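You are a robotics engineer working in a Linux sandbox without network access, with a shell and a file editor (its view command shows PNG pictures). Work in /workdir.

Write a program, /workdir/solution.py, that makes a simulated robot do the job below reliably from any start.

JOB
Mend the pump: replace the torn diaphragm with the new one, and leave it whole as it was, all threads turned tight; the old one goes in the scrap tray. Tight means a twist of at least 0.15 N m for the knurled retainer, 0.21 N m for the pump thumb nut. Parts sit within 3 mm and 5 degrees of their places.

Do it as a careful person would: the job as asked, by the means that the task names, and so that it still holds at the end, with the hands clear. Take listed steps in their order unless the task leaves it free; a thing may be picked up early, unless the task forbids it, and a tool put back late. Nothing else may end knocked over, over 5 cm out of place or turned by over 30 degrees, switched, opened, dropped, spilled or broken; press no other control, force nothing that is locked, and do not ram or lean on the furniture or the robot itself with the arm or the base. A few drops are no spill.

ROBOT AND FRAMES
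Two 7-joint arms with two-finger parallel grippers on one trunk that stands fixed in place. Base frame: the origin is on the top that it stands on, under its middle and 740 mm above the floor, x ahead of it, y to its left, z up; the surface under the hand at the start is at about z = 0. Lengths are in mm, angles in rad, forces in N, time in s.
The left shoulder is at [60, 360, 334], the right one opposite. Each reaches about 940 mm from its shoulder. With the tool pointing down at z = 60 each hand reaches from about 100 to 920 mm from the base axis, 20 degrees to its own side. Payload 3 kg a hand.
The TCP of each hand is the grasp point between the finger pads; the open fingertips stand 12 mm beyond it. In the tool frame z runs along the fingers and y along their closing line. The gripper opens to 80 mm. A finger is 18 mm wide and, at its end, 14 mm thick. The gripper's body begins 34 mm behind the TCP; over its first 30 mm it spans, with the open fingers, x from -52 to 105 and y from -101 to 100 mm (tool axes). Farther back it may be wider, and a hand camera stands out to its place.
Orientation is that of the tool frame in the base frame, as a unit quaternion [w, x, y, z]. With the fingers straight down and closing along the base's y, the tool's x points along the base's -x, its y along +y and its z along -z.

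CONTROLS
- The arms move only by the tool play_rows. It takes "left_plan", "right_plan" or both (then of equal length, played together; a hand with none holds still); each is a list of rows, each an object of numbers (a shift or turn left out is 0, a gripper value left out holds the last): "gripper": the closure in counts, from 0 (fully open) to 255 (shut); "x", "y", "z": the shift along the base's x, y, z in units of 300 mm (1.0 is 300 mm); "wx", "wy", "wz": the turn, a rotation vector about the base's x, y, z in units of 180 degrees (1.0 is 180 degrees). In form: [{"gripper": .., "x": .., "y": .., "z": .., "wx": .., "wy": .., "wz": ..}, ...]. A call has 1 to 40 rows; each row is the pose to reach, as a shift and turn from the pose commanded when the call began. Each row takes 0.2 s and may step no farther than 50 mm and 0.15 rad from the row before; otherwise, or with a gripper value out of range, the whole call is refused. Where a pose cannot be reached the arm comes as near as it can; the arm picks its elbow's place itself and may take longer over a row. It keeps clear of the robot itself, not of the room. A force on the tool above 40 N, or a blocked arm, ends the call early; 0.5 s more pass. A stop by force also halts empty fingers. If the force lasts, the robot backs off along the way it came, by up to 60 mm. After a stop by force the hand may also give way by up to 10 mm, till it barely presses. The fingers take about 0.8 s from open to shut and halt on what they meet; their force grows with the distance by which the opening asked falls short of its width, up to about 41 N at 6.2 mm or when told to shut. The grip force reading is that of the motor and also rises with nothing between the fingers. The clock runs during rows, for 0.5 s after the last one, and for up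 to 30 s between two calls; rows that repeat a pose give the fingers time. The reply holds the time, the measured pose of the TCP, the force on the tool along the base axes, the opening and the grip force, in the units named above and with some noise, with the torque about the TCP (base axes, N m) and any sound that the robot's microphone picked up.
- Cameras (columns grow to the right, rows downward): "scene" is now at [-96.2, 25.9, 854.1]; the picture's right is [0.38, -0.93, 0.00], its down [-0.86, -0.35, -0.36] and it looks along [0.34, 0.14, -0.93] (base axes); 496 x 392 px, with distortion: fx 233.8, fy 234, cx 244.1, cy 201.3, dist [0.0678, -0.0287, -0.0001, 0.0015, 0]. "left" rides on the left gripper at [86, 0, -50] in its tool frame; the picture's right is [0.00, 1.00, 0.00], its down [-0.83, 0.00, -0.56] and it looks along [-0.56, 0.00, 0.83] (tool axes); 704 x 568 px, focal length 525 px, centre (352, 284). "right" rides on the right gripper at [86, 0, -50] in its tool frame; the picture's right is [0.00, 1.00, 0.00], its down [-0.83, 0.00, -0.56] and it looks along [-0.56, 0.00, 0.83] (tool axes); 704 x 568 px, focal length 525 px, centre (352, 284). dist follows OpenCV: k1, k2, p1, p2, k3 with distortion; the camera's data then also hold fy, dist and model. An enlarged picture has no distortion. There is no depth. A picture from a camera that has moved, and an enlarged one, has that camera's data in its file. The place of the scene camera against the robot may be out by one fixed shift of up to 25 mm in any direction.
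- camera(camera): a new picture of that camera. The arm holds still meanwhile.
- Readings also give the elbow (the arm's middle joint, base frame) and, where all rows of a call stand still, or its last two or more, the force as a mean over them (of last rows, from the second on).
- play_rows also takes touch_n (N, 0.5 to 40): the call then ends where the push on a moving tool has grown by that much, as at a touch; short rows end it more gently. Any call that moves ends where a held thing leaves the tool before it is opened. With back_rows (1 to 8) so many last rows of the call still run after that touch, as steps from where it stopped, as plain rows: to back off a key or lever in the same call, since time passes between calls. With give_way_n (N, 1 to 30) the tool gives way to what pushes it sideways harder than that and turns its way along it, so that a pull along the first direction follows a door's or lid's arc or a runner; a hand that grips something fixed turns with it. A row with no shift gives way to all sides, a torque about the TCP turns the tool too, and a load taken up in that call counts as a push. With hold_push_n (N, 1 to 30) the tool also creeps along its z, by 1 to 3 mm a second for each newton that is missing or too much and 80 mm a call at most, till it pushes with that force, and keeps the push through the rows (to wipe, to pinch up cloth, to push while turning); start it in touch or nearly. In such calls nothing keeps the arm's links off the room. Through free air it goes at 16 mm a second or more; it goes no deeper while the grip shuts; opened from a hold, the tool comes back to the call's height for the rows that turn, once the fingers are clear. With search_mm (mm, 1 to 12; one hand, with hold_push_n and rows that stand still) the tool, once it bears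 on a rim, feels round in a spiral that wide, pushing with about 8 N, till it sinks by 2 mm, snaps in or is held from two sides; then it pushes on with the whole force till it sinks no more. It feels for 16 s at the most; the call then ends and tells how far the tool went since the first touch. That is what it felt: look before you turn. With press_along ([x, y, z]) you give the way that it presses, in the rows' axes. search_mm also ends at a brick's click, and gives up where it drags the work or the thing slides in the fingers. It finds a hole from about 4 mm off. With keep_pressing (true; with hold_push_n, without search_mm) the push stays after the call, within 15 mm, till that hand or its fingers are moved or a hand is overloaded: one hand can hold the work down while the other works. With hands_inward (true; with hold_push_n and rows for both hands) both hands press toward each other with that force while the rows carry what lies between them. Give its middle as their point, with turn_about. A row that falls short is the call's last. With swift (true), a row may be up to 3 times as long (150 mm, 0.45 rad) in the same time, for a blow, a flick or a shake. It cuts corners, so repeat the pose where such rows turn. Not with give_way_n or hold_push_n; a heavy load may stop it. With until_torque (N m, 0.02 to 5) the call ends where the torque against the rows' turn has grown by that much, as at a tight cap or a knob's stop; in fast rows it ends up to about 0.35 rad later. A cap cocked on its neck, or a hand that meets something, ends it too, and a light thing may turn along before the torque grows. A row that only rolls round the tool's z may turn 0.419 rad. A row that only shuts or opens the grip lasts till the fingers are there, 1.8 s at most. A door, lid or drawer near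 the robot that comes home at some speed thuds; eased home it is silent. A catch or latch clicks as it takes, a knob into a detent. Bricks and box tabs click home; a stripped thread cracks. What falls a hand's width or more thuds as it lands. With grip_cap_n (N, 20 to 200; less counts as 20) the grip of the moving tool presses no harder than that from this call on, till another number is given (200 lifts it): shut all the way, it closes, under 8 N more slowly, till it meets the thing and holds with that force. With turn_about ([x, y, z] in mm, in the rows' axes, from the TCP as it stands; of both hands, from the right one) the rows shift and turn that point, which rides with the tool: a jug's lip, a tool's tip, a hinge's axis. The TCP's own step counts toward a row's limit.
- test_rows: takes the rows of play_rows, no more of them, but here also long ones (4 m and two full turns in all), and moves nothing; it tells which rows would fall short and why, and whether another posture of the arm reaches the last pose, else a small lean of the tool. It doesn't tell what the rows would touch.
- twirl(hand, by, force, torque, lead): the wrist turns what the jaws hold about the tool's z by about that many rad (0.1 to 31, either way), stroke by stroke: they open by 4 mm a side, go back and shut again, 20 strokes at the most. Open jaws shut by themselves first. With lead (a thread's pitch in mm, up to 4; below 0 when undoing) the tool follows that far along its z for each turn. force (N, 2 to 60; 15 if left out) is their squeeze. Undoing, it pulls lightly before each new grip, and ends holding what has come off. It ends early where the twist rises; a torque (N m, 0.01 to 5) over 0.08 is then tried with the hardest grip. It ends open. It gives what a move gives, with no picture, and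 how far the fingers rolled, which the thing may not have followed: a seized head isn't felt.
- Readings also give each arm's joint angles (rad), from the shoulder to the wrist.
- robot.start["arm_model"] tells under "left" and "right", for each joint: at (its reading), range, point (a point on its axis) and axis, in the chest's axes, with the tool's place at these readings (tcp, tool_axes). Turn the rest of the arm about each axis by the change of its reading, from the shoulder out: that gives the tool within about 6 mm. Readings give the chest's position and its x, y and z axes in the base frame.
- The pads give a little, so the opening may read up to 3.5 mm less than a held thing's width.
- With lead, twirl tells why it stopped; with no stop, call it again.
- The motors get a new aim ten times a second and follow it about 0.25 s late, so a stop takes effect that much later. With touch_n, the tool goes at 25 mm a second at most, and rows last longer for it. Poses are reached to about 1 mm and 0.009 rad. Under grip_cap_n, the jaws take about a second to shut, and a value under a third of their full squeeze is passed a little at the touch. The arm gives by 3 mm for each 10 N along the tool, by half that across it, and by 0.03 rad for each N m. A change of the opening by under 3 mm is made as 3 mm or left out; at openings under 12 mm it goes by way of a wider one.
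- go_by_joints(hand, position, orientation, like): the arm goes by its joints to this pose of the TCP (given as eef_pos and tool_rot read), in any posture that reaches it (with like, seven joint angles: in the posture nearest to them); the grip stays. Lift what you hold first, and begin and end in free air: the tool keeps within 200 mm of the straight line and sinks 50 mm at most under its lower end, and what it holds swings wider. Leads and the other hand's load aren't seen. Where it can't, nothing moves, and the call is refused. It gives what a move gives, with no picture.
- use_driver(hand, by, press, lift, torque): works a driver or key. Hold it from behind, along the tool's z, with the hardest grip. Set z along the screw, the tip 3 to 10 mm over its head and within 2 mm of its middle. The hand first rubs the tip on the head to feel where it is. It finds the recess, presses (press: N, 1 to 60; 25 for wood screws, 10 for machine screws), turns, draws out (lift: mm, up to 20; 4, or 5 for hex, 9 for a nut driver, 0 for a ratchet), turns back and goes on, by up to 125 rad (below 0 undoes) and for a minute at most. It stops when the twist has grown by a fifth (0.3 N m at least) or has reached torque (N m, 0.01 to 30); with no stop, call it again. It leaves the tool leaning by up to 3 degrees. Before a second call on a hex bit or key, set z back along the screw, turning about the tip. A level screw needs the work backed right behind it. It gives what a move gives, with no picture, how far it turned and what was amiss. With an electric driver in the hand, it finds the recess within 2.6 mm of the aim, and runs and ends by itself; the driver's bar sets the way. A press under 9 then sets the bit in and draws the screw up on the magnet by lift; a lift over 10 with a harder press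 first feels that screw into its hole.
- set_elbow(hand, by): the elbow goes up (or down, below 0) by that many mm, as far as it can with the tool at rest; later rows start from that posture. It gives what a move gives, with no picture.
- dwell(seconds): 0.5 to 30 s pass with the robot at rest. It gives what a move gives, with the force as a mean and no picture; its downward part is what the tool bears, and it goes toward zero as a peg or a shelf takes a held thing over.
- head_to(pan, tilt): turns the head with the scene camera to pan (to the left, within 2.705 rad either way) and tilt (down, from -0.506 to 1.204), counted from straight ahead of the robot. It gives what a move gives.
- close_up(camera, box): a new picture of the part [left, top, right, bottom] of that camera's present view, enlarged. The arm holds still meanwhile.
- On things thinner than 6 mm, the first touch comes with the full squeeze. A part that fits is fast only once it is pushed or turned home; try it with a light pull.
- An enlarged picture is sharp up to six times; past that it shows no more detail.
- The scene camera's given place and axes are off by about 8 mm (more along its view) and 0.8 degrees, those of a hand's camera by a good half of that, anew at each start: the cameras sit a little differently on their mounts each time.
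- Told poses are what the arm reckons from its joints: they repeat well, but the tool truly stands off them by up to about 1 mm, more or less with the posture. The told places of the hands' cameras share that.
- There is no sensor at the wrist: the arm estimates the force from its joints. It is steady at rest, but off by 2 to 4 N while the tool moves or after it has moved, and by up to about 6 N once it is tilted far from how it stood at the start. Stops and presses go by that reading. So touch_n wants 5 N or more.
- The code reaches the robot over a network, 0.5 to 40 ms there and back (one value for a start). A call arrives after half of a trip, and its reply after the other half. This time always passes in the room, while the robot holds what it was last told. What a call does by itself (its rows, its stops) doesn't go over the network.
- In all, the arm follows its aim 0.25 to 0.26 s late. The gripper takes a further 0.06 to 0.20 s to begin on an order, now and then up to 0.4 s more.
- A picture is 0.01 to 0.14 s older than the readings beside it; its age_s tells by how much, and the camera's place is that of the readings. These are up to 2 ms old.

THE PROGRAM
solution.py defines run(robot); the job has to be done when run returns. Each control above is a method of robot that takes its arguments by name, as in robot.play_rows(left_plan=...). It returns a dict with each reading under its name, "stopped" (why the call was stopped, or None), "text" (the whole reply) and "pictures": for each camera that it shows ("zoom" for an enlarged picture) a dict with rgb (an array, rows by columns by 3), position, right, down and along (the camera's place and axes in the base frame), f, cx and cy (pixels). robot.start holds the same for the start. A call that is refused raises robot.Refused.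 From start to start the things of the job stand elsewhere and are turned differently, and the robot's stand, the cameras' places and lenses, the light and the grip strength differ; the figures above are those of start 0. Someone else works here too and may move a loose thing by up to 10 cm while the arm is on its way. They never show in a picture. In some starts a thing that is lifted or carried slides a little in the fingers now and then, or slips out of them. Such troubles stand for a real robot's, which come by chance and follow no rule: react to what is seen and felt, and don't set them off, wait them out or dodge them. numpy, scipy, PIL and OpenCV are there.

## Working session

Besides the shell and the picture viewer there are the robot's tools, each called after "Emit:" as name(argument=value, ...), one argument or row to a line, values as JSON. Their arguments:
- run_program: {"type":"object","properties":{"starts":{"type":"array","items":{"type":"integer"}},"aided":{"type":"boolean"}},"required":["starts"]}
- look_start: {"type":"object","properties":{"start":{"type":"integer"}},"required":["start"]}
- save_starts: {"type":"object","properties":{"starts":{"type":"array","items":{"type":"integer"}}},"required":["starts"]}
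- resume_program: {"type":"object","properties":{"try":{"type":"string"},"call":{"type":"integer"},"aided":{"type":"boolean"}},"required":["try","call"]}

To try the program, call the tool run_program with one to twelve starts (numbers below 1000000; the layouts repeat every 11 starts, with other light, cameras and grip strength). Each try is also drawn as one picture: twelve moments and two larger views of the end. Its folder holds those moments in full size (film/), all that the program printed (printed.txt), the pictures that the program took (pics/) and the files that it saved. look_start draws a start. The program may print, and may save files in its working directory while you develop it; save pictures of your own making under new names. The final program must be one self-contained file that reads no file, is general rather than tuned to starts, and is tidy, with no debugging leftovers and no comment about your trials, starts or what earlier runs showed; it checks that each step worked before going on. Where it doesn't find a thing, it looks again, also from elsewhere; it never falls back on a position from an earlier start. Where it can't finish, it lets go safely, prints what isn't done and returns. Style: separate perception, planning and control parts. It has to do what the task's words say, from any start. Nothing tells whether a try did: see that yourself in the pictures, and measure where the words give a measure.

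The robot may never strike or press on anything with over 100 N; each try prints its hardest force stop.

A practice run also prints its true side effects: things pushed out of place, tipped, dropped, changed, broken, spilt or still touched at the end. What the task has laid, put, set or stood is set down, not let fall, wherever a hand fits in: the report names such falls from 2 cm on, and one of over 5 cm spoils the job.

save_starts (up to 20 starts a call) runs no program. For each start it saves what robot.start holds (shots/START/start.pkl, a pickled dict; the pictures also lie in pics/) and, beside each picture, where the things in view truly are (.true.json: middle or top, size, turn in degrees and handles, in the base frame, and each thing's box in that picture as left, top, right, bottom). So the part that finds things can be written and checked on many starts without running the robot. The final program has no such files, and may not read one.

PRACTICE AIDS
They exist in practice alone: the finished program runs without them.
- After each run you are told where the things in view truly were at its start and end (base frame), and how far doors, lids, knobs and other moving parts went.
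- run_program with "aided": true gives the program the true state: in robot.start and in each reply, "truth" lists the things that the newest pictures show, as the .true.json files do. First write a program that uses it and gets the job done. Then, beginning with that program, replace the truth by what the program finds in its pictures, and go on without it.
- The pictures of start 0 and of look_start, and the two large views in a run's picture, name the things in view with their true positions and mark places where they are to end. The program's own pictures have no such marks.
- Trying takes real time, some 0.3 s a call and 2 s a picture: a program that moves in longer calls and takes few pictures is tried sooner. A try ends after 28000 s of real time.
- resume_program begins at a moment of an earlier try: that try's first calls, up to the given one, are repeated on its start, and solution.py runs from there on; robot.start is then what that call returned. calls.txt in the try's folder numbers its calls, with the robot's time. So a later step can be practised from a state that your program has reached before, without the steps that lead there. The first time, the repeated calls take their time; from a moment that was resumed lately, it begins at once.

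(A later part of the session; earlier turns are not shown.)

View /tmp/a.png

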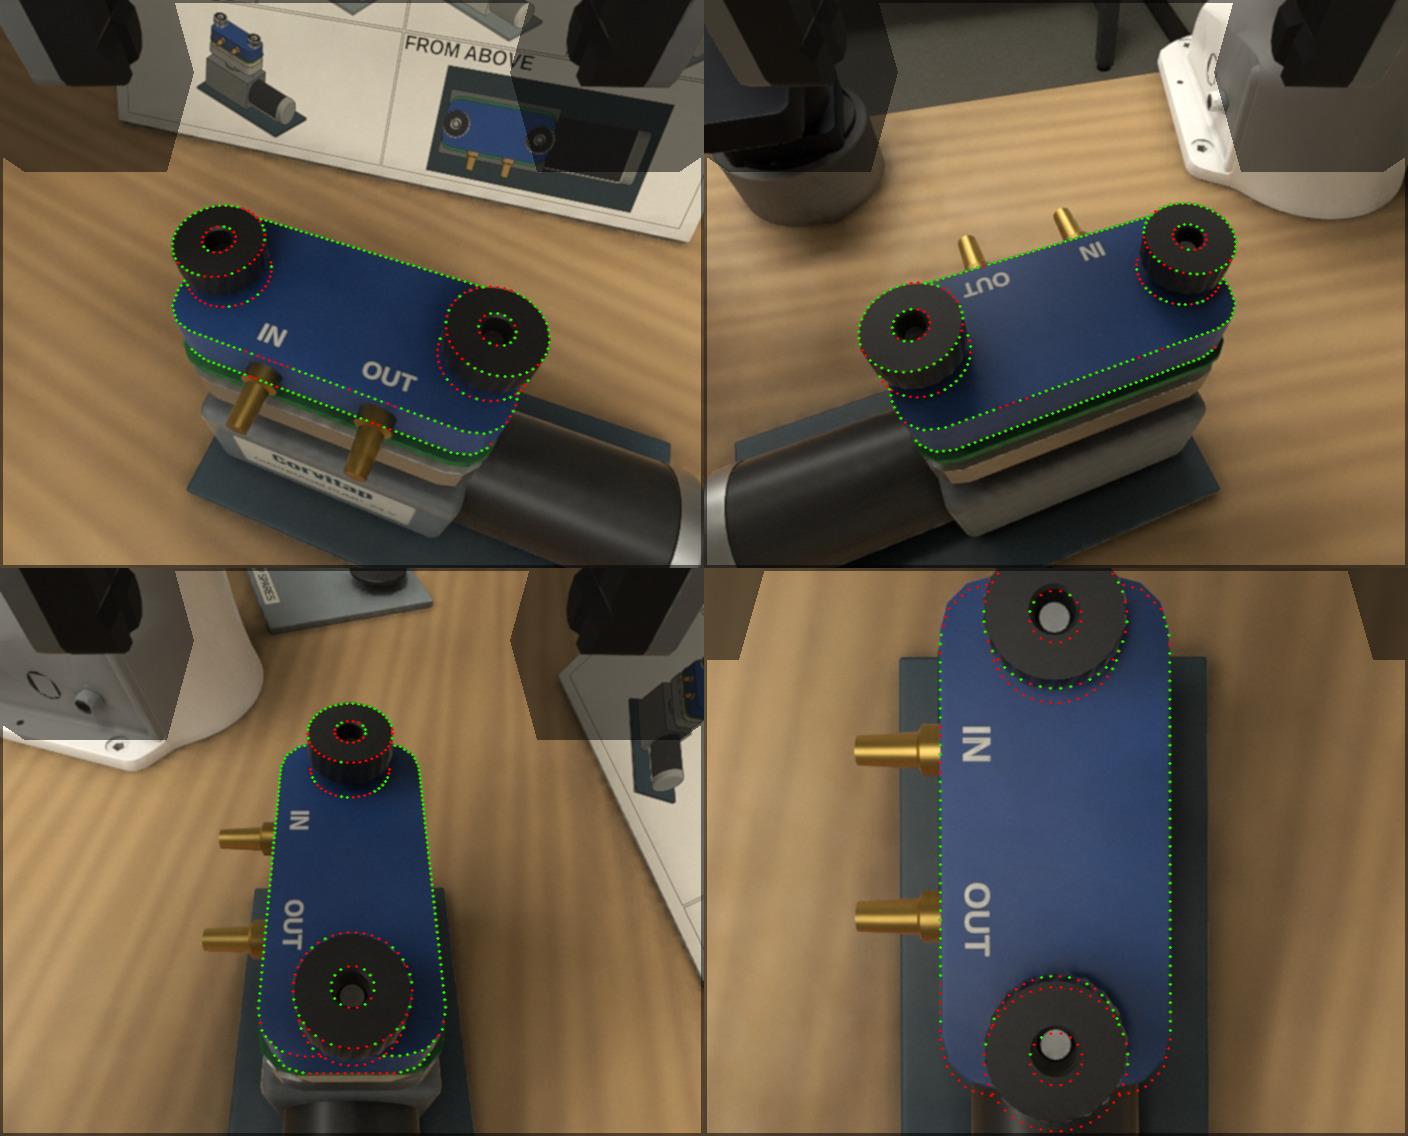

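```bash
cd /workdir && ls && wc src/*.py && cat src/a_geom.py src/b_parts.py
```

```text
dev
pics
runs
shots
solution.py
src
start0
  110   375  3001 src/a_geom.py
   54   278  2522 src/b_parts.py
  206  1198  9748 src/c_percept.py
  370  1851 15271 total
"""Replace the diaphragm of the pump and put the pump together again.

Lengths are in mm, angles in rad.  A pose is a 4 x 4 matrix, in the base frame unless said
otherwise.  The file runs from geometry and the parts' shapes through perception, planning and
control to the job itself.
"""
from dataclasses import dataclass, field

import cv2
import numpy as np
from scipy.spatial.transform import Rotation


class Trouble(Exception):
    """A step did not work."""


class Dropped(Trouble):
    """The held part left the fingers."""


# --------------------------------------------------------------------------------------------
# Geometry
# --------------------------------------------------------------------------------------------

def frame(position=(0, 0, 0), rotation=(0, 0, 0)):
    """The pose with this position and this rotation vector."""
    pose = np.eye(4)
    pose[:3, :3] = cv2.Rodrigues(np.array(rotation, float))[0]
    pose[:3, 3] = position
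    return pose


def level(xy, z=0.0, yaw=0.0):
    """The pose of a thing that stands level."""
    return frame((xy[0], xy[1], z), (0, 0, yaw))


def shifted(pose, shift):
    return frame(shift) @ pose


def raised(pose, by):
    return shifted(pose, (0, 0, by))


def at_height(pose, z):
    return raised(pose, z - pose[2, 3])


def carry(pose, points):
    """Points given in a pose's own frame, in the frame that holds the pose."""
    return np.asarray(points, float) @ pose[:3, :3].T + pose[:3, 3]


def inverse(pose):
    return np.linalg.inv(pose)


def turn_between(start, end):
    """The rotation vector that takes one pose's axes to the other's."""
    return Rotation.from_matrix(end[:3, :3] @ start[:3, :3].T).as_rotvec()


def place_of(pose):
    return pose[:2, 3].copy()


def yaw_of(pose):
    return float(np.arctan2(pose[1, 0], pose[0, 0]))


def tilt_of(pose):
    return float(np.arccos(min(1.0, abs(pose[2, 2]))))


def heading(yaw):
    return np.array([np.cos(yaw), np.sin(yaw)])


def bearing(vector):
    return float(np.arctan2(vector[1], vector[0]))


def distance(a, b):
    return float(np.linalg.norm(np.subtract(a, b)))


def wrapped(angle, around=0.0, period=2 * np.pi):
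    """The equal angle that lies nearest to `around`."""
    return (angle - around + period / 2) % period - period / 2 + around


def box(x0, x1, y0, y1):
    return np.array([(x0, y0), (x1, y0), (x1, y1), (x0, y1)], float)


def circle(radius, x=0.0, y=0.0, corners=48):
    angles = np.linspace(0, 2 * np.pi, corners, endpoint=False)
    return np.c_[x + radius * np.cos(angles), y + radius * np.sin(angles)]


def rounded(length, width, radius, facets=3):
    """A rectangle whose corners are rounded in a few facets."""
    signs = ((1, 1), (-1, 1), (-1, -1), (1, -1))
    return np.array([np.multiply(sign, (length / 2 - radius, width / 2 - radius))
                     + radius * heading((quarter + facet / facets) * np.pi / 2)
                     for quarter, sign in enumerate(signs) for facet in range(facets + 1)])


# --------------------------------------------------------------------------------------------
# Shapes of the things, each with its origin in the middle of its underside
# --------------------------------------------------------------------------------------------

@dataclass
class Solid:
    """An upright convex prism; without `edges` it only hides what lies behind it."""
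    outline: np.ndarray
    foot: float
    top: float
    edges: bool = True

    def hides(self, points, eye):
        """Which points cannot be seen from the eye because this solid is in between."""
        sides = np.roll(self.outline, -1, 0) - self.outline
        normals = np.c_[sides[:, 1], -sides[:, 0], np.zeros(len(sides))]
        normals /= np.linalg.norm(normals, axis=1)[:, None]
        limits = np.r_[(normals[:, :2] * self.outline).sum(1), self.top, -self.foot] - 0.15
        normals = np.vstack([normals, (0, 0, 1), (0, 0, -1)])
        room = limits - points @ normals.T
        speed = (eye - points) @ normals.T
        when = room / np.where(np.abs(speed) < 1e-9, 1e-9, speed)
        enters = np.where(speed < 0, when, 0).max(1)
        leaves = np.where(speed >= 0, when, 1).min(1)
        return enters < leaves


class Shape:
    """Solids, and flat outlines on them, sampled as points along their edges."""

    def __init__(self, solids, marks=(), spacing=2.0):
        self.solids, self.marks = list(solids), list(marks)
        lines = [(solid.outline, z) for solid in self.solids if solid.edges
                 for z in (solid.top, solid.foot)] + self.marks
        samples = [self._sample(outline, z, spacing) for outline, z in lines]
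        self.points, self.tangents = (np.vstack(part) for part in zip(*samples))
        self.top = self.solids[0].top

    @staticmethod
    def _sample(outline, z, spacing):
        sides = np.roll(outline, -1, 0) - outline
        lengths = np.linalg.norm(sides, axis=1)
        count = max(16, int(lengths.sum() / spacing))
        along = (np.arange(count) + 0.5) * lengths.sum() / count
        side = np.searchsorted(np.cumsum(lengths), along)
        tangents = sides[side] / lengths[side, None]
        points = outline[side] + tangents * (along - (np.cumsum(lengths) - lengths)[side])[:, None]
        return np.c_[points, np.full(count, z)], np.c_[tangents, np.zeros(count)]

    def edges_seen_from(self, eye):
        hidden = np.any([solid.hides(self.points, eye) for solid in self.solids], axis=0)
        return self.points[~hidden], self.tangents[~hidden]
```

```bash
cd /workdir && cat src/c_percept.py && cat dev/off.py && cat /tmp/t1.py
```

```text
# --------------------------------------------------------------------------------------------
# Perception
# --------------------------------------------------------------------------------------------

class Eye:
    """A hand camera; `mount` is how it truly sits against its told place."""

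    def __init__(self):
        self.mount = np.eye(4)


class View:
    """One picture of a hand camera, with the tool's pose and opening at that time."""

    def __init__(self, picture, eye, tool, opening):
        self.eye, self.tool = eye, tool
        self.rgb = np.asarray(picture["rgb"], np.float32)
        self.tones = cv2.GaussianBlur(np.log(self.rgb + 16), (0, 0), 0.9)
        self.focal = picture["f"]
        self.centre = np.array([picture["cx"], picture["cy"]]) - 0.5
        axes = np.c_[picture["right"], picture["down"], picture["along"]]
        self.told = frame(picture["position"], Rotation.from_matrix(axes).as_rotvec())
        self.open = self._beside_fingers(opening)

    @property
    def camera(self):
        return self.told @ self.eye.mount

    def _beside_fingers(self, opening):
        """The pixels that the fingers do not cover."""
        mask = np.zeros(self.rgb.shape[:2], np.uint8)
        mask[3:-3, 3:-3] = 1
        calibrated = not np.array_equal(self.eye.mount, np.eye(4))
        slack = 1.0 if calibrated else 6.0
        finger = np.array([(x * (9 + slack), opening / 2 + y, z) for x in (-1, 1) for y, z in
                           ((-slack, 12 + slack), (14 + slack, 12 + slack), (24 + slack, -8),
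                            (48, -30), (-slack, -30))])
        for side in (1, -1):
            pixels = self.project(carry(self.tool, finger * (1, side, 1)))
            cv2.fillConvexPoly(mask, cv2.convexHull(pixels.round().astype(np.int32)), 0)
        return mask

    def project(self, points, camera=None):
        local = carry(inverse(self.camera if camera is None else camera), points)
        return self.centre + self.focal * local[..., :2] / np.maximum(local[..., 2:], 1.0)

    def sample(self, image, pixels):
        grid = np.atleast_2d(pixels[..., 0]), np.atleast_2d(pixels[..., 1])
        values = cv2.remap(image, *(g.astype(np.float32) for g in grid), cv2.INTER_LINEAR)
        return values.reshape(pixels.shape[:-1] + image.shape[2:])

    def shows(self, pixels):
        return self.sample(self.open, pixels) > 0

    def pixels_per_mm(self, point):
        return self.focal / distance(point, self.camera[:3, 3])

    def edges(self, shape, pose):
        """The edge points of a shape that this picture can show, and their tangents."""
        points, tangents = shape.edges_seen_from(carry(inverse(pose), self.camera[:3, 3]))
        inside = self.shows(self.project(carry(pose, points)))
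        return points[inside], tangents[inside]


@dataclass
class Match:
    """Edge points of a shape, each with the line in a picture on which it was found."""
    view: View
    points: np.ndarray
    normals: np.ndarray
    offsets: np.ndarray
    expected: int

    def errors(self, pose, mount):
        pixels = self.view.project(carry(pose, self.points), self.view.told @ mount)
        return (pixels * self.normals).sum(1) - self.offsets


@dataclass
class Sighting:
    """Where a shape was seen; `support` is the share of its edges that the picture bears out."""
    pose: np.ndarray
    support: float
    match: Match


def match_edges(view, shape, pose, reach):
    """Look across each edge of the shape, up to `reach` pixels, for an edge in the picture."""
    points, tangents = view.edges(shape, pose)
    if len(points) < 12:
        return Match(view, np.zeros((0, 3)), np.zeros((0, 2)), np.zeros(0), 1)
    pixels = view.project(carry(pose, points))
    along = view.project(carry(pose, points + 0.1 * tangents)) - pixels
    along /= np.linalg.norm(along, axis=1)[:, None]
    normals = np.c_[along[:, 1], -along[:, 0]]
    steps = np.arange(-np.ceil(reach) - 1.5, np.ceil(reach) + 1.6, 0.5)
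    line = pixels[:, None] + steps[None, :, None] * normals[:, None]
    profile = np.mean([view.sample(view.tones, line + k * along[:, None]) for k in (-1, 0, 1)], 0)
    slope = np.linalg.norm(profile[:, 2:] - profile[:, :-2], axis=2)
    before, here, after, steps = slope[:, :-2], slope[:, 1:-1], slope[:, 2:], steps[2:-2]
    peak = (here >= before) & (here > after) & (here > 0.035)
    worth = peak * np.sqrt(here) * np.exp(-(steps / reach) ** 2)
    rows, best = np.arange(len(points)), worth.argmax(1)
    before, here, after = before[rows, best], here[rows, best], after[rows, best]
    shift = steps[best] + 0.25 * (after - before) / np.maximum(2 * here - before - after, 1e-6)
    found = peak[rows, best] & view.shows(pixels + shift[:, None] * normals)
    offsets = (pixels * normals).sum(1) + shift
    return Match(view, points[found], normals[found], offsets[found], len(points))


def adjust(errors, spread, tolerance):
    """Robust least squares for parameters that are zero within `spread`; 0 holds one fixed."""
    spread = np.array(spread, float)
    basis = np.diag(spread)[spread > 0]
    x = np.zeros(len(basis))
    for _ in range(4):
        now = errors(x @ basis)
        jacobian = np.array([errors((x + 1e-3 * e) @ basis) - now for e in np.eye(len(x))]).T / 1e-3
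        weights = 1 / (1 + (now / tolerance) ** 2) ** 2
        x -= np.linalg.solve(jacobian.T @ (weights[:, None] * jacobian) + np.eye(len(x)),
                             jacobian.T @ (weights * now) + x)
    return x @ basis


def fit(view, shape, pose, spread, slack):
    """Move a shape that lies within `slack` mm of its picture onto it."""
    widest = max(2.0, slack * view.pixels_per_mm(pose[:3, 3]))
    start = pose
    for reach in np.geomspace(widest, 1.5, 5):
        match = match_edges(view, shape, pose, reach)
        if len(match.points) < 12:
            return Sighting(start, 0.0, match)
        step = adjust(lambda x: match.errors(pose @ frame(x[:3], x[3:]), view.eye.mount),
                      spread, max(0.8, reach / 2))
        pose = pose @ frame(step[:3], step[3:])
    near = np.abs(match.errors(pose, view.eye.mount)) < 1.0
    return Sighting(pose, near.sum() / match.expected, match)


def edge_directions(view, centre, half, cell):
    """Edge strength in eight directions, on a level square of cells around a point."""
    ticks = np.arange(-half, half + 1) * cell
    x, y = np.meshgrid(centre[0] + ticks, centre[1] + ticks)
    pixels = view.project(np.dstack([x, y, np.full_like(x, centre[2])]))
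    blur = max(0.3, 0.4 * cell * view.pixels_per_mm(centre))
    plan = view.sample(cv2.GaussianBlur(view.tones, (0, 0), blur), pixels)
    dx, dy = (cv2.Sobel(plan, cv2.CV_32F, *d, scale=0.125) for d in ((1, 0), (0, 1)))
    cos2, sin2 = (dx * dx - dy * dy).sum(2), 2 * (dx * dy).sum(2)
    strength = np.hypot(cos2, sin2) ** 0.5
    strength = strength ** 2 / (strength ** 2 + 0.06 ** 2)
    strength *= cv2.erode(view.shows(pixels).astype(np.uint8), np.ones((3, 3)))
    angle = np.arctan2(sin2, cos2) / 2
    return [cv2.GaussianBlur(strength * np.cos(angle - k * np.pi / 8) ** 8, (0, 0), 0.8)
            for k in range(8)]


def scan(view, shape, pose, radius, turns, cell):
    """Slide a shape, at each of some turns, over the picture; gives the best score and pose."""
    eye, centre = view.camera[:3, 3], carry(pose, (0, 0, shape.top))
    span = int(np.ceil(radius / cell))
    templates = []
    for turn in turns:
        turned = pose @ frame(rotation=(0, 0, turn))
        points, tangents = shape.edges_seen_from(carry(inverse(turned), eye))
        stride = max(1, len(points) // 120)
        rays = carry(turned, points[::stride]) - eye
        spots = eye[:2] + rays[:, :2] * ((centre[2] - eye[2]) / rays[:, 2:]) - centre[:2]
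        tangents = tangents[::stride] @ turned[:3, :3].T
        directions = np.round(np.arctan2(tangents[:, 0], -tangents[:, 1]) * 8 / np.pi) % 8
        templates.append((turned, np.round(spots / cell).astype(int), directions.astype(int)))
    margin = min(400, max(np.abs(spots).max() for _, spots, _ in templates))
    fields = edge_directions(view, centre, span + margin, cell)
    best = (0.0, pose)
    for turned, spots, directions in templates:
        total = np.zeros((2 * span + 1, 2 * span + 1), np.float32)
        for (i, j), direction in zip(spots + margin, directions):
            if 0 <= min(i, j) and max(i, j) <= 2 * margin:
                total += fields[direction][j:j + 2 * span + 1, i:i + 2 * span + 1]
        j, i = np.unravel_index(total.argmax(), total.shape)
        if total[j, i] / len(spots) > best[0]:
            shift = (cell * (i - span), cell * (j - span), 0)
            best = (float(total[j, i]) / len(spots), shifted(turned, shift))
    return best


def calibrate(sightings, shape, spread):
    """Find how a camera sits from several views of one thing; gives that thing's pose."""
    views = [sighting.match.view for sighting in sightings]
    matches = [sighting.match for sighting in sightings]
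    eye, pose = views[0].eye, sightings[0].pose
    unknown = np.r_[spread, (3.0,) * 3, (0.008,) * 3]
    mount = np.r_[eye.mount[:3, 3], turn_between(np.eye(4), eye.mount)]
    for tolerance in (300, 10, 1.5, 0.8, 0.8):
        if tolerance < 1:
            matches = [match_edges(view, shape, pose, 2.5) for view in views]

        def errors(x):
            moved, seat = pose @ frame(x[:3], x[3:6]), frame(x[6:9], x[9:])
            return np.concatenate([match.errors(moved, seat) for match in matches])

        step = adjust(lambda x: errors(x + np.r_[np.zeros(6), mount]), unknown, tolerance)
        pose, mount = pose @ frame(step[:3], step[3:6]), mount + step[6:]
        eye.mount = frame(mount[:3], mount[3:])
    return pose


import pickle, glob, sys, json, time
for f in ('a_geom','b_parts','c_percept'): exec(open('/workdir/src/%s.py'%f).read())
np.set_printoptions(suppress=True,precision=2,linewidth=200)
CAM=np.eye(4); CAM[:3,:3]=np.c_[[0,1,0],[-0.8277,0,-0.5611],[-0.5611,0,0.8277]]; CAM[:3,3]=[86,0,-50]
def load(f,eye,opening=80):
    p,r=pickle.load(open(f,'rb')) if f.endswith('.pkl') else (dict(json.load(open(f[:-4]+'.json')),rgb=cv2.imread(f)[:,:,::-1]),{})
    told=np.eye(4); told[:3,:3]=np.c_[p['right'],p['down'],p['along']]; told[:3,3]=p['position']
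    v=View(p,eye,told@inverse(CAM),opening); v.truth={t['name']:t for t in r.get('truth',[])}; return v
def tp(t): return level(t['centre'],t['foot_top_z'][0],np.radians(t['yaw']))
def draw(v,shape,pose,m=None,scale=1,crop=None):
    im=np.ascontiguousarray(v.rgb[:,:,::-1]).astype(np.uint8); im[v.open==0]//=2
    im=cv2.resize(im,None,fx=scale,fy=scale,interpolation=cv2.INTER_CUBIC)
    pts,_=v.edges(shape,pose); px=v.project(carry(pose,pts))
    for p in px: cv2.circle(im,tuple(((p+.5)*scale*16-8).astype(int).tolist()),12,(0,0,255),-1,cv2.LINE_AA,4)
    if m is not None and len(m.points):
        ok=np.abs(m.errors(pose,v.eye.mount))<1
        for p in v.project(carry(pose,m.points[ok])): cv2.circle(im,tuple(((p+.5)*scale*16-8).astype(int).tolist()),14,(0,255,0),-1,cv2.LINE_AA,4)
    return np.ascontiguousarray(im[::-1,::-1])
def sheet(ims,cols,out='/tmp/a.png',sc=1):
    ims=[cv2.resize(i,None,fx=sc,fy=sc,interpolation=cv2.INTER_AREA) for i in ims]
    h=max(i.shape[0] for i in ims); w=max(i.shape[1] for i in ims); W=np.zeros((h*((len(ims)+cols-1)//cols),w*cols,3),np.uint8)
    for k,i in enumerate(ims): W[k//cols*h:k//cols*h+i.shape[0],k%cols*w:k%cols*w+i.shape[1]]=i
    cv2.imwrite(out,W)
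def ps(p): return '%s yaw %.2f rp %s'%(p[:3,3],np.degrees(yaw_of(p)),np.degrees(p[2,:2]))
def rect(v,pose,z,hx,hy,res):
    x,y=np.meshgrid(np.arange(-hx,hx,1/res),np.arange(hy,-hy,-1/res))
    return np.ascontiguousarray(v.sample(v.rgb,v.project(carry(pose,np.dstack([x,y,x*0+z]))))[:,:,::-1]).astype(np.uint8)
exec(open('/workdir/dev/off.py').read())
p,r=pickle.load(open('/workdir/runs/012_start8/full_h.pkl','rb')); print({k:v for k,v in p.items() if k!='rgb'})
eye=Eye()
nuts=[Solid(circle(14.3,x),131,148) for x in(-44,44)]
S=Shape([Solid(rounded(112,50,12),111,131)]+nuts,[(circle(5.2,x),148) for x in (-44,44)])
ss=[]
for n in ('cal0','cal1','full_h','full_t'):
    v=load('/workdir/runs/012_start8/%s.pkl'%n,eye); g=level((229,124),0,np.radians(-83)); t=time.time()
    sc,p=scan(v,S,g,15,np.radians([-4,-2,0,2,4]),1.0); s=fit(v,S,p,(5,5,5,0,0,.05),2.5); ss.append(s); print(n,round(sc,2),ps(p),'|',ps(s.pose),round(s.support,2),round(time.time()-t,2), v.tool[:3,3],np.degrees(yaw_of(v.tool)))
P=calibrate(ss[:3],S,(10,10,0,0,0,.1)); print(ps(P),eye.mount[:3,3],np.degrees(turn_between(np.eye(4),eye.mount)))
ims=[]
for s in ss:
    v=s.match.view; q=fit(v,S,P,(5,5,5,0,0,.05),1); print(ps(q.pose),q.support); ims.append(draw(v,S,q.pose,q.match))
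sheet(ims,2)
```

```bash
cd /workdir && python3 /tmp/t1.py; ls runs/012_start8/*.pkl runs/013_start8/*.pkl runs/014_start8/*.pkl runs/015_start8/*.pkl | xargs -n1 basename | tr '\n' ' '; cat dev/base.py dev/kin.py dev/e22.py
```

```text
{'position': array([239.1,  38.4, 275.2]), 'right': array([-0.99, -0.12, -0.  ]), 'down': array([-0.1 ,  0.82,  0.56]), 'along': array([-0.06,  0.56, -0.83]), 'f': 525.3, 'cx': 352.0, 'cy': 284.0, 'age_s': 0.117}
cal0 0.53 [232. 126.   0.] yaw -83.00 rp [0. 0.] | [229.98 125.51   4.21] yaw -83.12 rp [0. 0.] 0.63 0.07 [228.85 124.17 230.32] -151.83812682819953
cal1 0.57 [224. 127.   0.] yaw -83.00 rp [0. 0.] | [226.74 125.51   4.6 ] yaw -83.04 rp [0. 0.] 0.8 0.05 [229.16 124.15 230.19] -14.175434464464525
full_h 0.57 [228. 130.   0.] yaw -83.00 rp [0. 0.] | [228.32 127.63   3.37] yaw -82.88 rp [0. 0.] 0.52 0.06 [228.95 123.95 225.43] -83.13117789468635
full_t 0.61 [228. 129.   0.] yaw -83.00 rp [0. 0.] | [228.4  128.55   3.53] yaw -82.86 rp [0. 0.] 0.71 0.05 [223.43 166.71 240.97] -83.21789169099142
[228.23 124.74   4.21] yaw -82.67 rp [0. 0.] [ 0.68 -2.   -0.72] [-0.15 -0.07 -0.35]
[228.33 124.98   3.95] yaw -82.78 rp [0. 0.] 0.6838905775075987
[228.3  124.75   4.41] yaw -82.65 rp [0. 0.] 0.790273556231003
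[228.39 124.32   4.4 ] yaw -82.38 rp [0. 0.] 0.6337579617834395
[228.3 125.4   4.8] yaw -82.64 rp [0. 0.] 0.43911439114391143
cal0.pkl cal1.pkl full_h.pkl full_t.pkl gasket_h.pkl gasket_t.pkl head_grip.pkl head_h.pkl head_t.pkl head_up.pkl nut0_up.pkl nut1_up.pkl park330_-190.pkl park390_-190.pkl park450_-130.pkl bare_h.pkl bare_t.pkl chamber_grip.pkl chamber_h.pkl chamber_t.pkl chamber_up.pkl gasket_grip.pkl gasket_up.pkl park270_-110.pkl park350_-100.pkl park540_-130.pkl side0.pkl side1.pkl valve_grip.pkl valve_h.pkl valve_t.pkl valve_up.pkl park300_-20.pkl ret_grip.pkl ret_off.pkl ret_up.pkl seat.pkl side0.pkl torn_grip.pkl torn_h.pkl torn_t.pkl torn_up.pkl on0.pkl on1.pkl on2.pkl on3.pkl on_end.pkl on_end2.pkl import numpy as np, cv2, pickle
from scipy.spatial.transform import Rotation as Rot

def quat_R(q): return Rot.from_quat([q[1],q[2],q[3],q[0]]).as_matrix()
def R_quat(R):
    x,y,z,w=Rot.from_matrix(R).as_quat(); return [float(w),float(x),float(y),float(z)]
DOWN=np.diag([-1.,1,-1])
def down(yaw,pitch=0.0):
    return Rot.from_euler('z',yaw).as_matrix()@Rot.from_euler('y',pitch).as_matrix()@DOWN
class Arm:
    def __init__(s,robot,hand):
        s.robot=robot; s.hand=hand; s.r=robot.start
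        s.p=np.array(s.r[hand+'_eef_pos']); s.R=quat_R(s.r[hand+'_tool_rot'])
    def rows(s,p,R,step=45,astep=0.14):
        d=np.array(p,float)-s.p; w=Rot.from_matrix(R@s.R.T).as_rotvec()
        n=max(1,int(np.ceil(max(np.linalg.norm(d)/step,np.linalg.norm(w)/astep))))
        return [dict(zip(['x','y','z','wx','wy','wz'],map(float,[*(d*k/n/300),*(w*k/n/np.pi)]))) for k in range(1,n+1)]
    def move(s,p,R=None,step=45,**kw):
        R=s.R if R is None else R
        rows=s.rows(p,R,step)
        s.r=s.robot.play_rows(**{s.hand+'_plan':rows},**kw)
        s.p=np.array(p,float); s.R=R
        m=np.array(s.r[s.hand+'_eef_pos'])
        print('move',s.hand,np.round(p,1),'->',m,s.r['stopped'],s.r[s.hand+'_joint angles'])
        if 'commanded pose is now' in s.r['text'] or 'out of reach' in s.r['text']:
            brief(s.r,s.hand)
            s.p=m; s.R=quat_R(s.r[s.hand+'_tool_rot'])
        return s.r
CAMP=np.array([86.,0,-50]); CAMA=np.array([-0.5611,0,0.8277])
def look_pose(target,dist,yaw,pitch=0.0):
    R=down(yaw,pitch)
    return np.array(target,float)-R@(CAMP+CAMA*dist),R
def snap(robot,cam,name,box=None):
    r=robot.camera(camera=cam) if box is None else robot.close_up(camera=cam,box=box)
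    p=r['pictures'][cam if box is None else 'zoom']
    pickle.dump((p,{k:v for k,v in r.items() if k!='pictures'}),open(name+'.pkl','wb'))
    cv2.imwrite(name+'.png',p['rgb'][::-1,::-1,::-1])
    return r
def brief(r,hand='right'):
    extra=[l for l in r['text'].split('\n') if not l.startswith(('left_','right_','chest','t:','head pan')) and 'joints allow' not in l and 'so far' not in l and not l.startswith('stopped')]
    R=quat_R(r[hand+'_tool_rot'])
    print('  t',r['t'],r[hand+'_eef_pos'],'yaw %.1f'%np.degrees(np.arctan2(-R[1,0],-R[0,0])),'F',r[hand+'_ft_force'],'T',r[hand+'_torque'],'open',r[hand+'_opening'],r[hand+'_gripper_force'],r['stopped'],extra)
def truth(r,*names):
    for t in r.get('truth',[]):
        if any(n in t['name'] for n in names): print('   TRUTH',t['name'],t.get('centre'),t.get('size'),t.get('yaw'),t.get('tilt'),t.get('foot_top_z'))
def sync(a,r):
    a.r=r; a.p=np.array(r[a.hand+'_eef_pos']); a.R=quat_R(r[a.hand+'_tool_rot'])
def counts(w): return float(np.clip(255*(1-w/80),0,255))
def grip(a,w,**kw):
    a.r=a.robot.play_rows(**{a.hand+'_plan':[{'gripper':counts(w)}]},**kw); brief(a.r,a.hand); return a.r
def find(r,name): return [t for t in r.get('truth',[]) if t['name']==name]
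class Kin:
    def __init__(s,start,hand):
        m=start['arm_model'][hand]; o=np.array(start['chest position'])
        s.at=np.array(m['at']); s.range=np.array(m['range']); s.pt=np.array(m['point'])+o
        s.ax=np.array(m['axis']); s.ax/=np.linalg.norm(s.ax,axis=1)[:,None]
        s.tcp=np.array(m['tcp'])+o; s.R=Rot.from_matrix(np.array(m['tool_axes']).T).as_matrix()
    def chain(s,q):
        R=np.eye(3); t=np.zeros(3); P=[];A=[]
        for p,a,d in zip(s.pt,s.ax,np.array(q)-s.at):
            P.append(R@p+t); A.append(R@a)
            Q=cv2.Rodrigues(a*d)[0]; t=t+R@(p-Q@p); R=R@Q
        return np.array(P),np.array(A),R@s.tcp+t,R@s.R
    def fk(s,q): return s.chain(q)[2:]
    def ik(s,p,R,q0,it=60):
        q=np.array(q0,float)
        for k in range(it):
            P,A,t,Rt=s.chain(q)
            e=np.r_[(p-t)/300,cv2.Rodrigues(R@Rt.T)[0].ravel()]
            if np.linalg.norm(e)<2e-4: return q
            J=np.vstack([np.cross(A,t-P).T/300,A.T])
            dq=J.T@np.linalg.solve(J@J.T+1e-3*np.eye(6),e)
            q=np.clip(q+dq*min(1,0.4/np.abs(dq).max()),s.range[:,0]+.03,s.range[:,1]-.03)
        return None
def goj(a,q):
    p,R=a.kin.fk(q)
    r=a.robot.go_by_joints(hand=a.hand,position=p.tolist(),orientation=R_quat(R),like=list(map(float,q))); sync(a,r); return r
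LOG=open('log.txt','w')
def print(*a): LOG.write(' '.join(map(str,a))+'\n'); LOG.flush()
KNOWN={}
class Abort(Exception): pass
def see(robot,cam,name):
    r=snap(robot,cam,name)
    for t in r.get('truth',[]): KNOWN[t['name']]=t
    return r
def mv(a,p,R=None,ok=False,**kw):
    r=a.move(p,R,**kw)
    if r['stopped'] or 'heard' in r['text'] or 'sound' in r['text']: brief(r,a.hand)
    if not ok and (r['stopped'] or 'out of reach' in r['text']): raise Abort()
    return r
def gj(a,q):
    r=goj(a,q); print('goj',np.round(q,2),r['t'],r[a.hand+'_joint angles'],r[a.hand+'_eef_pos'],r['stopped'])
    if r['stopped']: raise Abort()
def disc(): return np.array(KNOWN['new diaphragm']['centre'][:2])
def run(robot):
    try: run2(robot)
    except Abort: print('ABORT')
def run2(robot):
    for t in robot.start.get('truth',[]): KNOWN[t['name']]=t
    L=Arm(robot,'left'); L.kin=Kin(robot.start,'left'); a=Arm(robot,'right'); B=np.array([60,360.])
    mv(L,[330,610,380],down(0.6))
    for n,c in (('A',(250,170)),('B',(400,-130))):
        p,R=look_pose([*c,0],490,0,0.595); mv(a,p,R); see(robot,'right','survey'+n)
    t=KNOWN['chamber plate']; c=np.array(t['centre'][:2]); th=np.radians(t['yaw']); u=np.array([np.cos(th),np.sin(th)])
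    g=c+125*u
    if g[0]<100:
        mv(a,[200,60,260],down(th+np.pi)); mv(a,[160,80,175])
        for k in range(3):
            r=robot.set_elbow(hand='right',by=-60); print('elbow',r['t'],r['right_elbow'],r['right_joint angles'],r['text'][-200:])
            txt=robot.test_rows(right_plan=a.rows([*g,175],a.R,step=30))['text']; print('TEST',txt[:300])
            if 'every row' in txt: break
    mv(a,[200,60,260] if g[0]>100 else a.p,down(th+np.pi)); mv(a,[*g,175],ok=True); see(robot,'right','motor')
    print('TEST motor',robot.test_rows(right_plan=a.rows([*g,38],a.R,step=30))['text'][:600])
    mv(a,[200,60,230]); mv(a,[350,-100,330],down(1.0))
    if g[0]<100: r=robot.set_elbow(hand='right',by=200); print('elbow',r['t'],r['right_elbow'],r['right_joint angles'],r['text'][-200:])
    mv(a,[400,-430,330],down(0))
    mv(L,[330,610,330],down(-0.9)); mv(L,[330,610,330],down(-2.35)); see(robot,'left','board')
    d=disc(); az=np.arctan2(*(d-B)[::-1]); rd=np.hypot(*(d-B)); tilt=np.clip((230-rd)/400,0,0.2)
    def pose(az,r,z,yaw,tilt=0):
        e=np.array([np.cos(az),np.sin(az)])
        return np.r_[B+r*e,z],Rot.from_rotvec(tilt*np.array([-e[1],e[0],0])).as_matrix()@down(az+yaw)
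    mv(L,[330,610,330],down(-0.9)); mv(L,*pose(0.9,380,330,0)); mv(L,*pose(0.9,380,190,0))
    N=np.array([-0.9,-0.25,0,2.77,0,0.62,0]); F=np.array([-1.45,0.2,0.7,2.63,2.72,-0.38,0.5])
    [gj(L,N+(F-N)*t) for t in (0.5,1)]; see(robot,'left','l0')
    for k,dy in enumerate((0.4,-0.4)):
        mv(L,*pose(az,rd+55,75,np.pi+dy,tilt/2)); see(robot,'left','l%d'%(k+1))
    mv(L,*pose(az,rd+15,52,np.pi,tilt)); see(robot,'left','l3')
    mv(L,*pose(az,rd,30,np.pi,tilt),step=10); grip(L,40); see(robot,'left','lgrip'); mv(L,*pose(az,rd,43,np.pi,tilt),step=5); brief(L.r,'left')
    mv(L,*pose(0.9,260,85,np.pi)); see(robot,'left','lup')
    [gj(L,N+(F-N)*t) for t in (0.8,0.6,0.4,0.2,0)]; mv(L,*pose(0.9,380,330,0)); mv(L,[400,250,340],down(0)); mv(L,[340,-120,330],down(-1.57)); mv(L,[340,-120,30],down(-1.57,-tilt)); see(robot,'left','ldown'); mv(L,[340,-120,15],step=5); brief(L.r,'left')
    grip(L,70); mv(L,[340,-120,100]); see(robot,'left','lput'); mv(L,[340,-120,340],down(-1.57)); mv(L,[400,250,340],down(0)); mv(L,[330,610,380],down(0.6))
    mv(a,[340,-130,330],down(1.6)); zt=12.1
    for k,spot in enumerate([(470,-135),(360,-130),(480,-135),(360,-130),(470,-135)]):
        d=disc()
        if d[1]>-40 or d[1]<-170 or d[0]<300: raise Abort()
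        mv(a,[*d,100]); see(robot,'right','h%d'%k)
        if np.hypot(*(disc()-d))>2: print('MOVED before look',d,disc())
        d=disc()
        mv(a,[*d,25]); mv(a,[*d,zt+0.5],step=5)
        r=grip(a,40); see(robot,'right','g%d'%k)
        if np.hypot(*(disc()-d))>2 or r['right_opening']<45:
            print('MOVED in descent',d,disc()); grip(a,80); mv(a,[*d,100]); see(robot,'right','m%d'%k); continue
        for p,st in (([*d,40],10),([*d,170],20),([*spot,170],30)):
            r=mv(a,p,step=st,ok=True); print('   open',r['right_opening'],r['right_gripper_force'])
            if r['stopped']: break
        see(robot,'right','up%d'%k)
        if not r['stopped']: mv(a,[*spot,25],ok=True); mv(a,[*spot,zt+1.5],step=5,ok=True); print('   open',a.r['right_opening'])
        grip(a,80); mv(a,[*a.p[:2],120]); see(robot,'right','put%d'%k); print('disc',spot,KNOWN['new diaphragm'])
```

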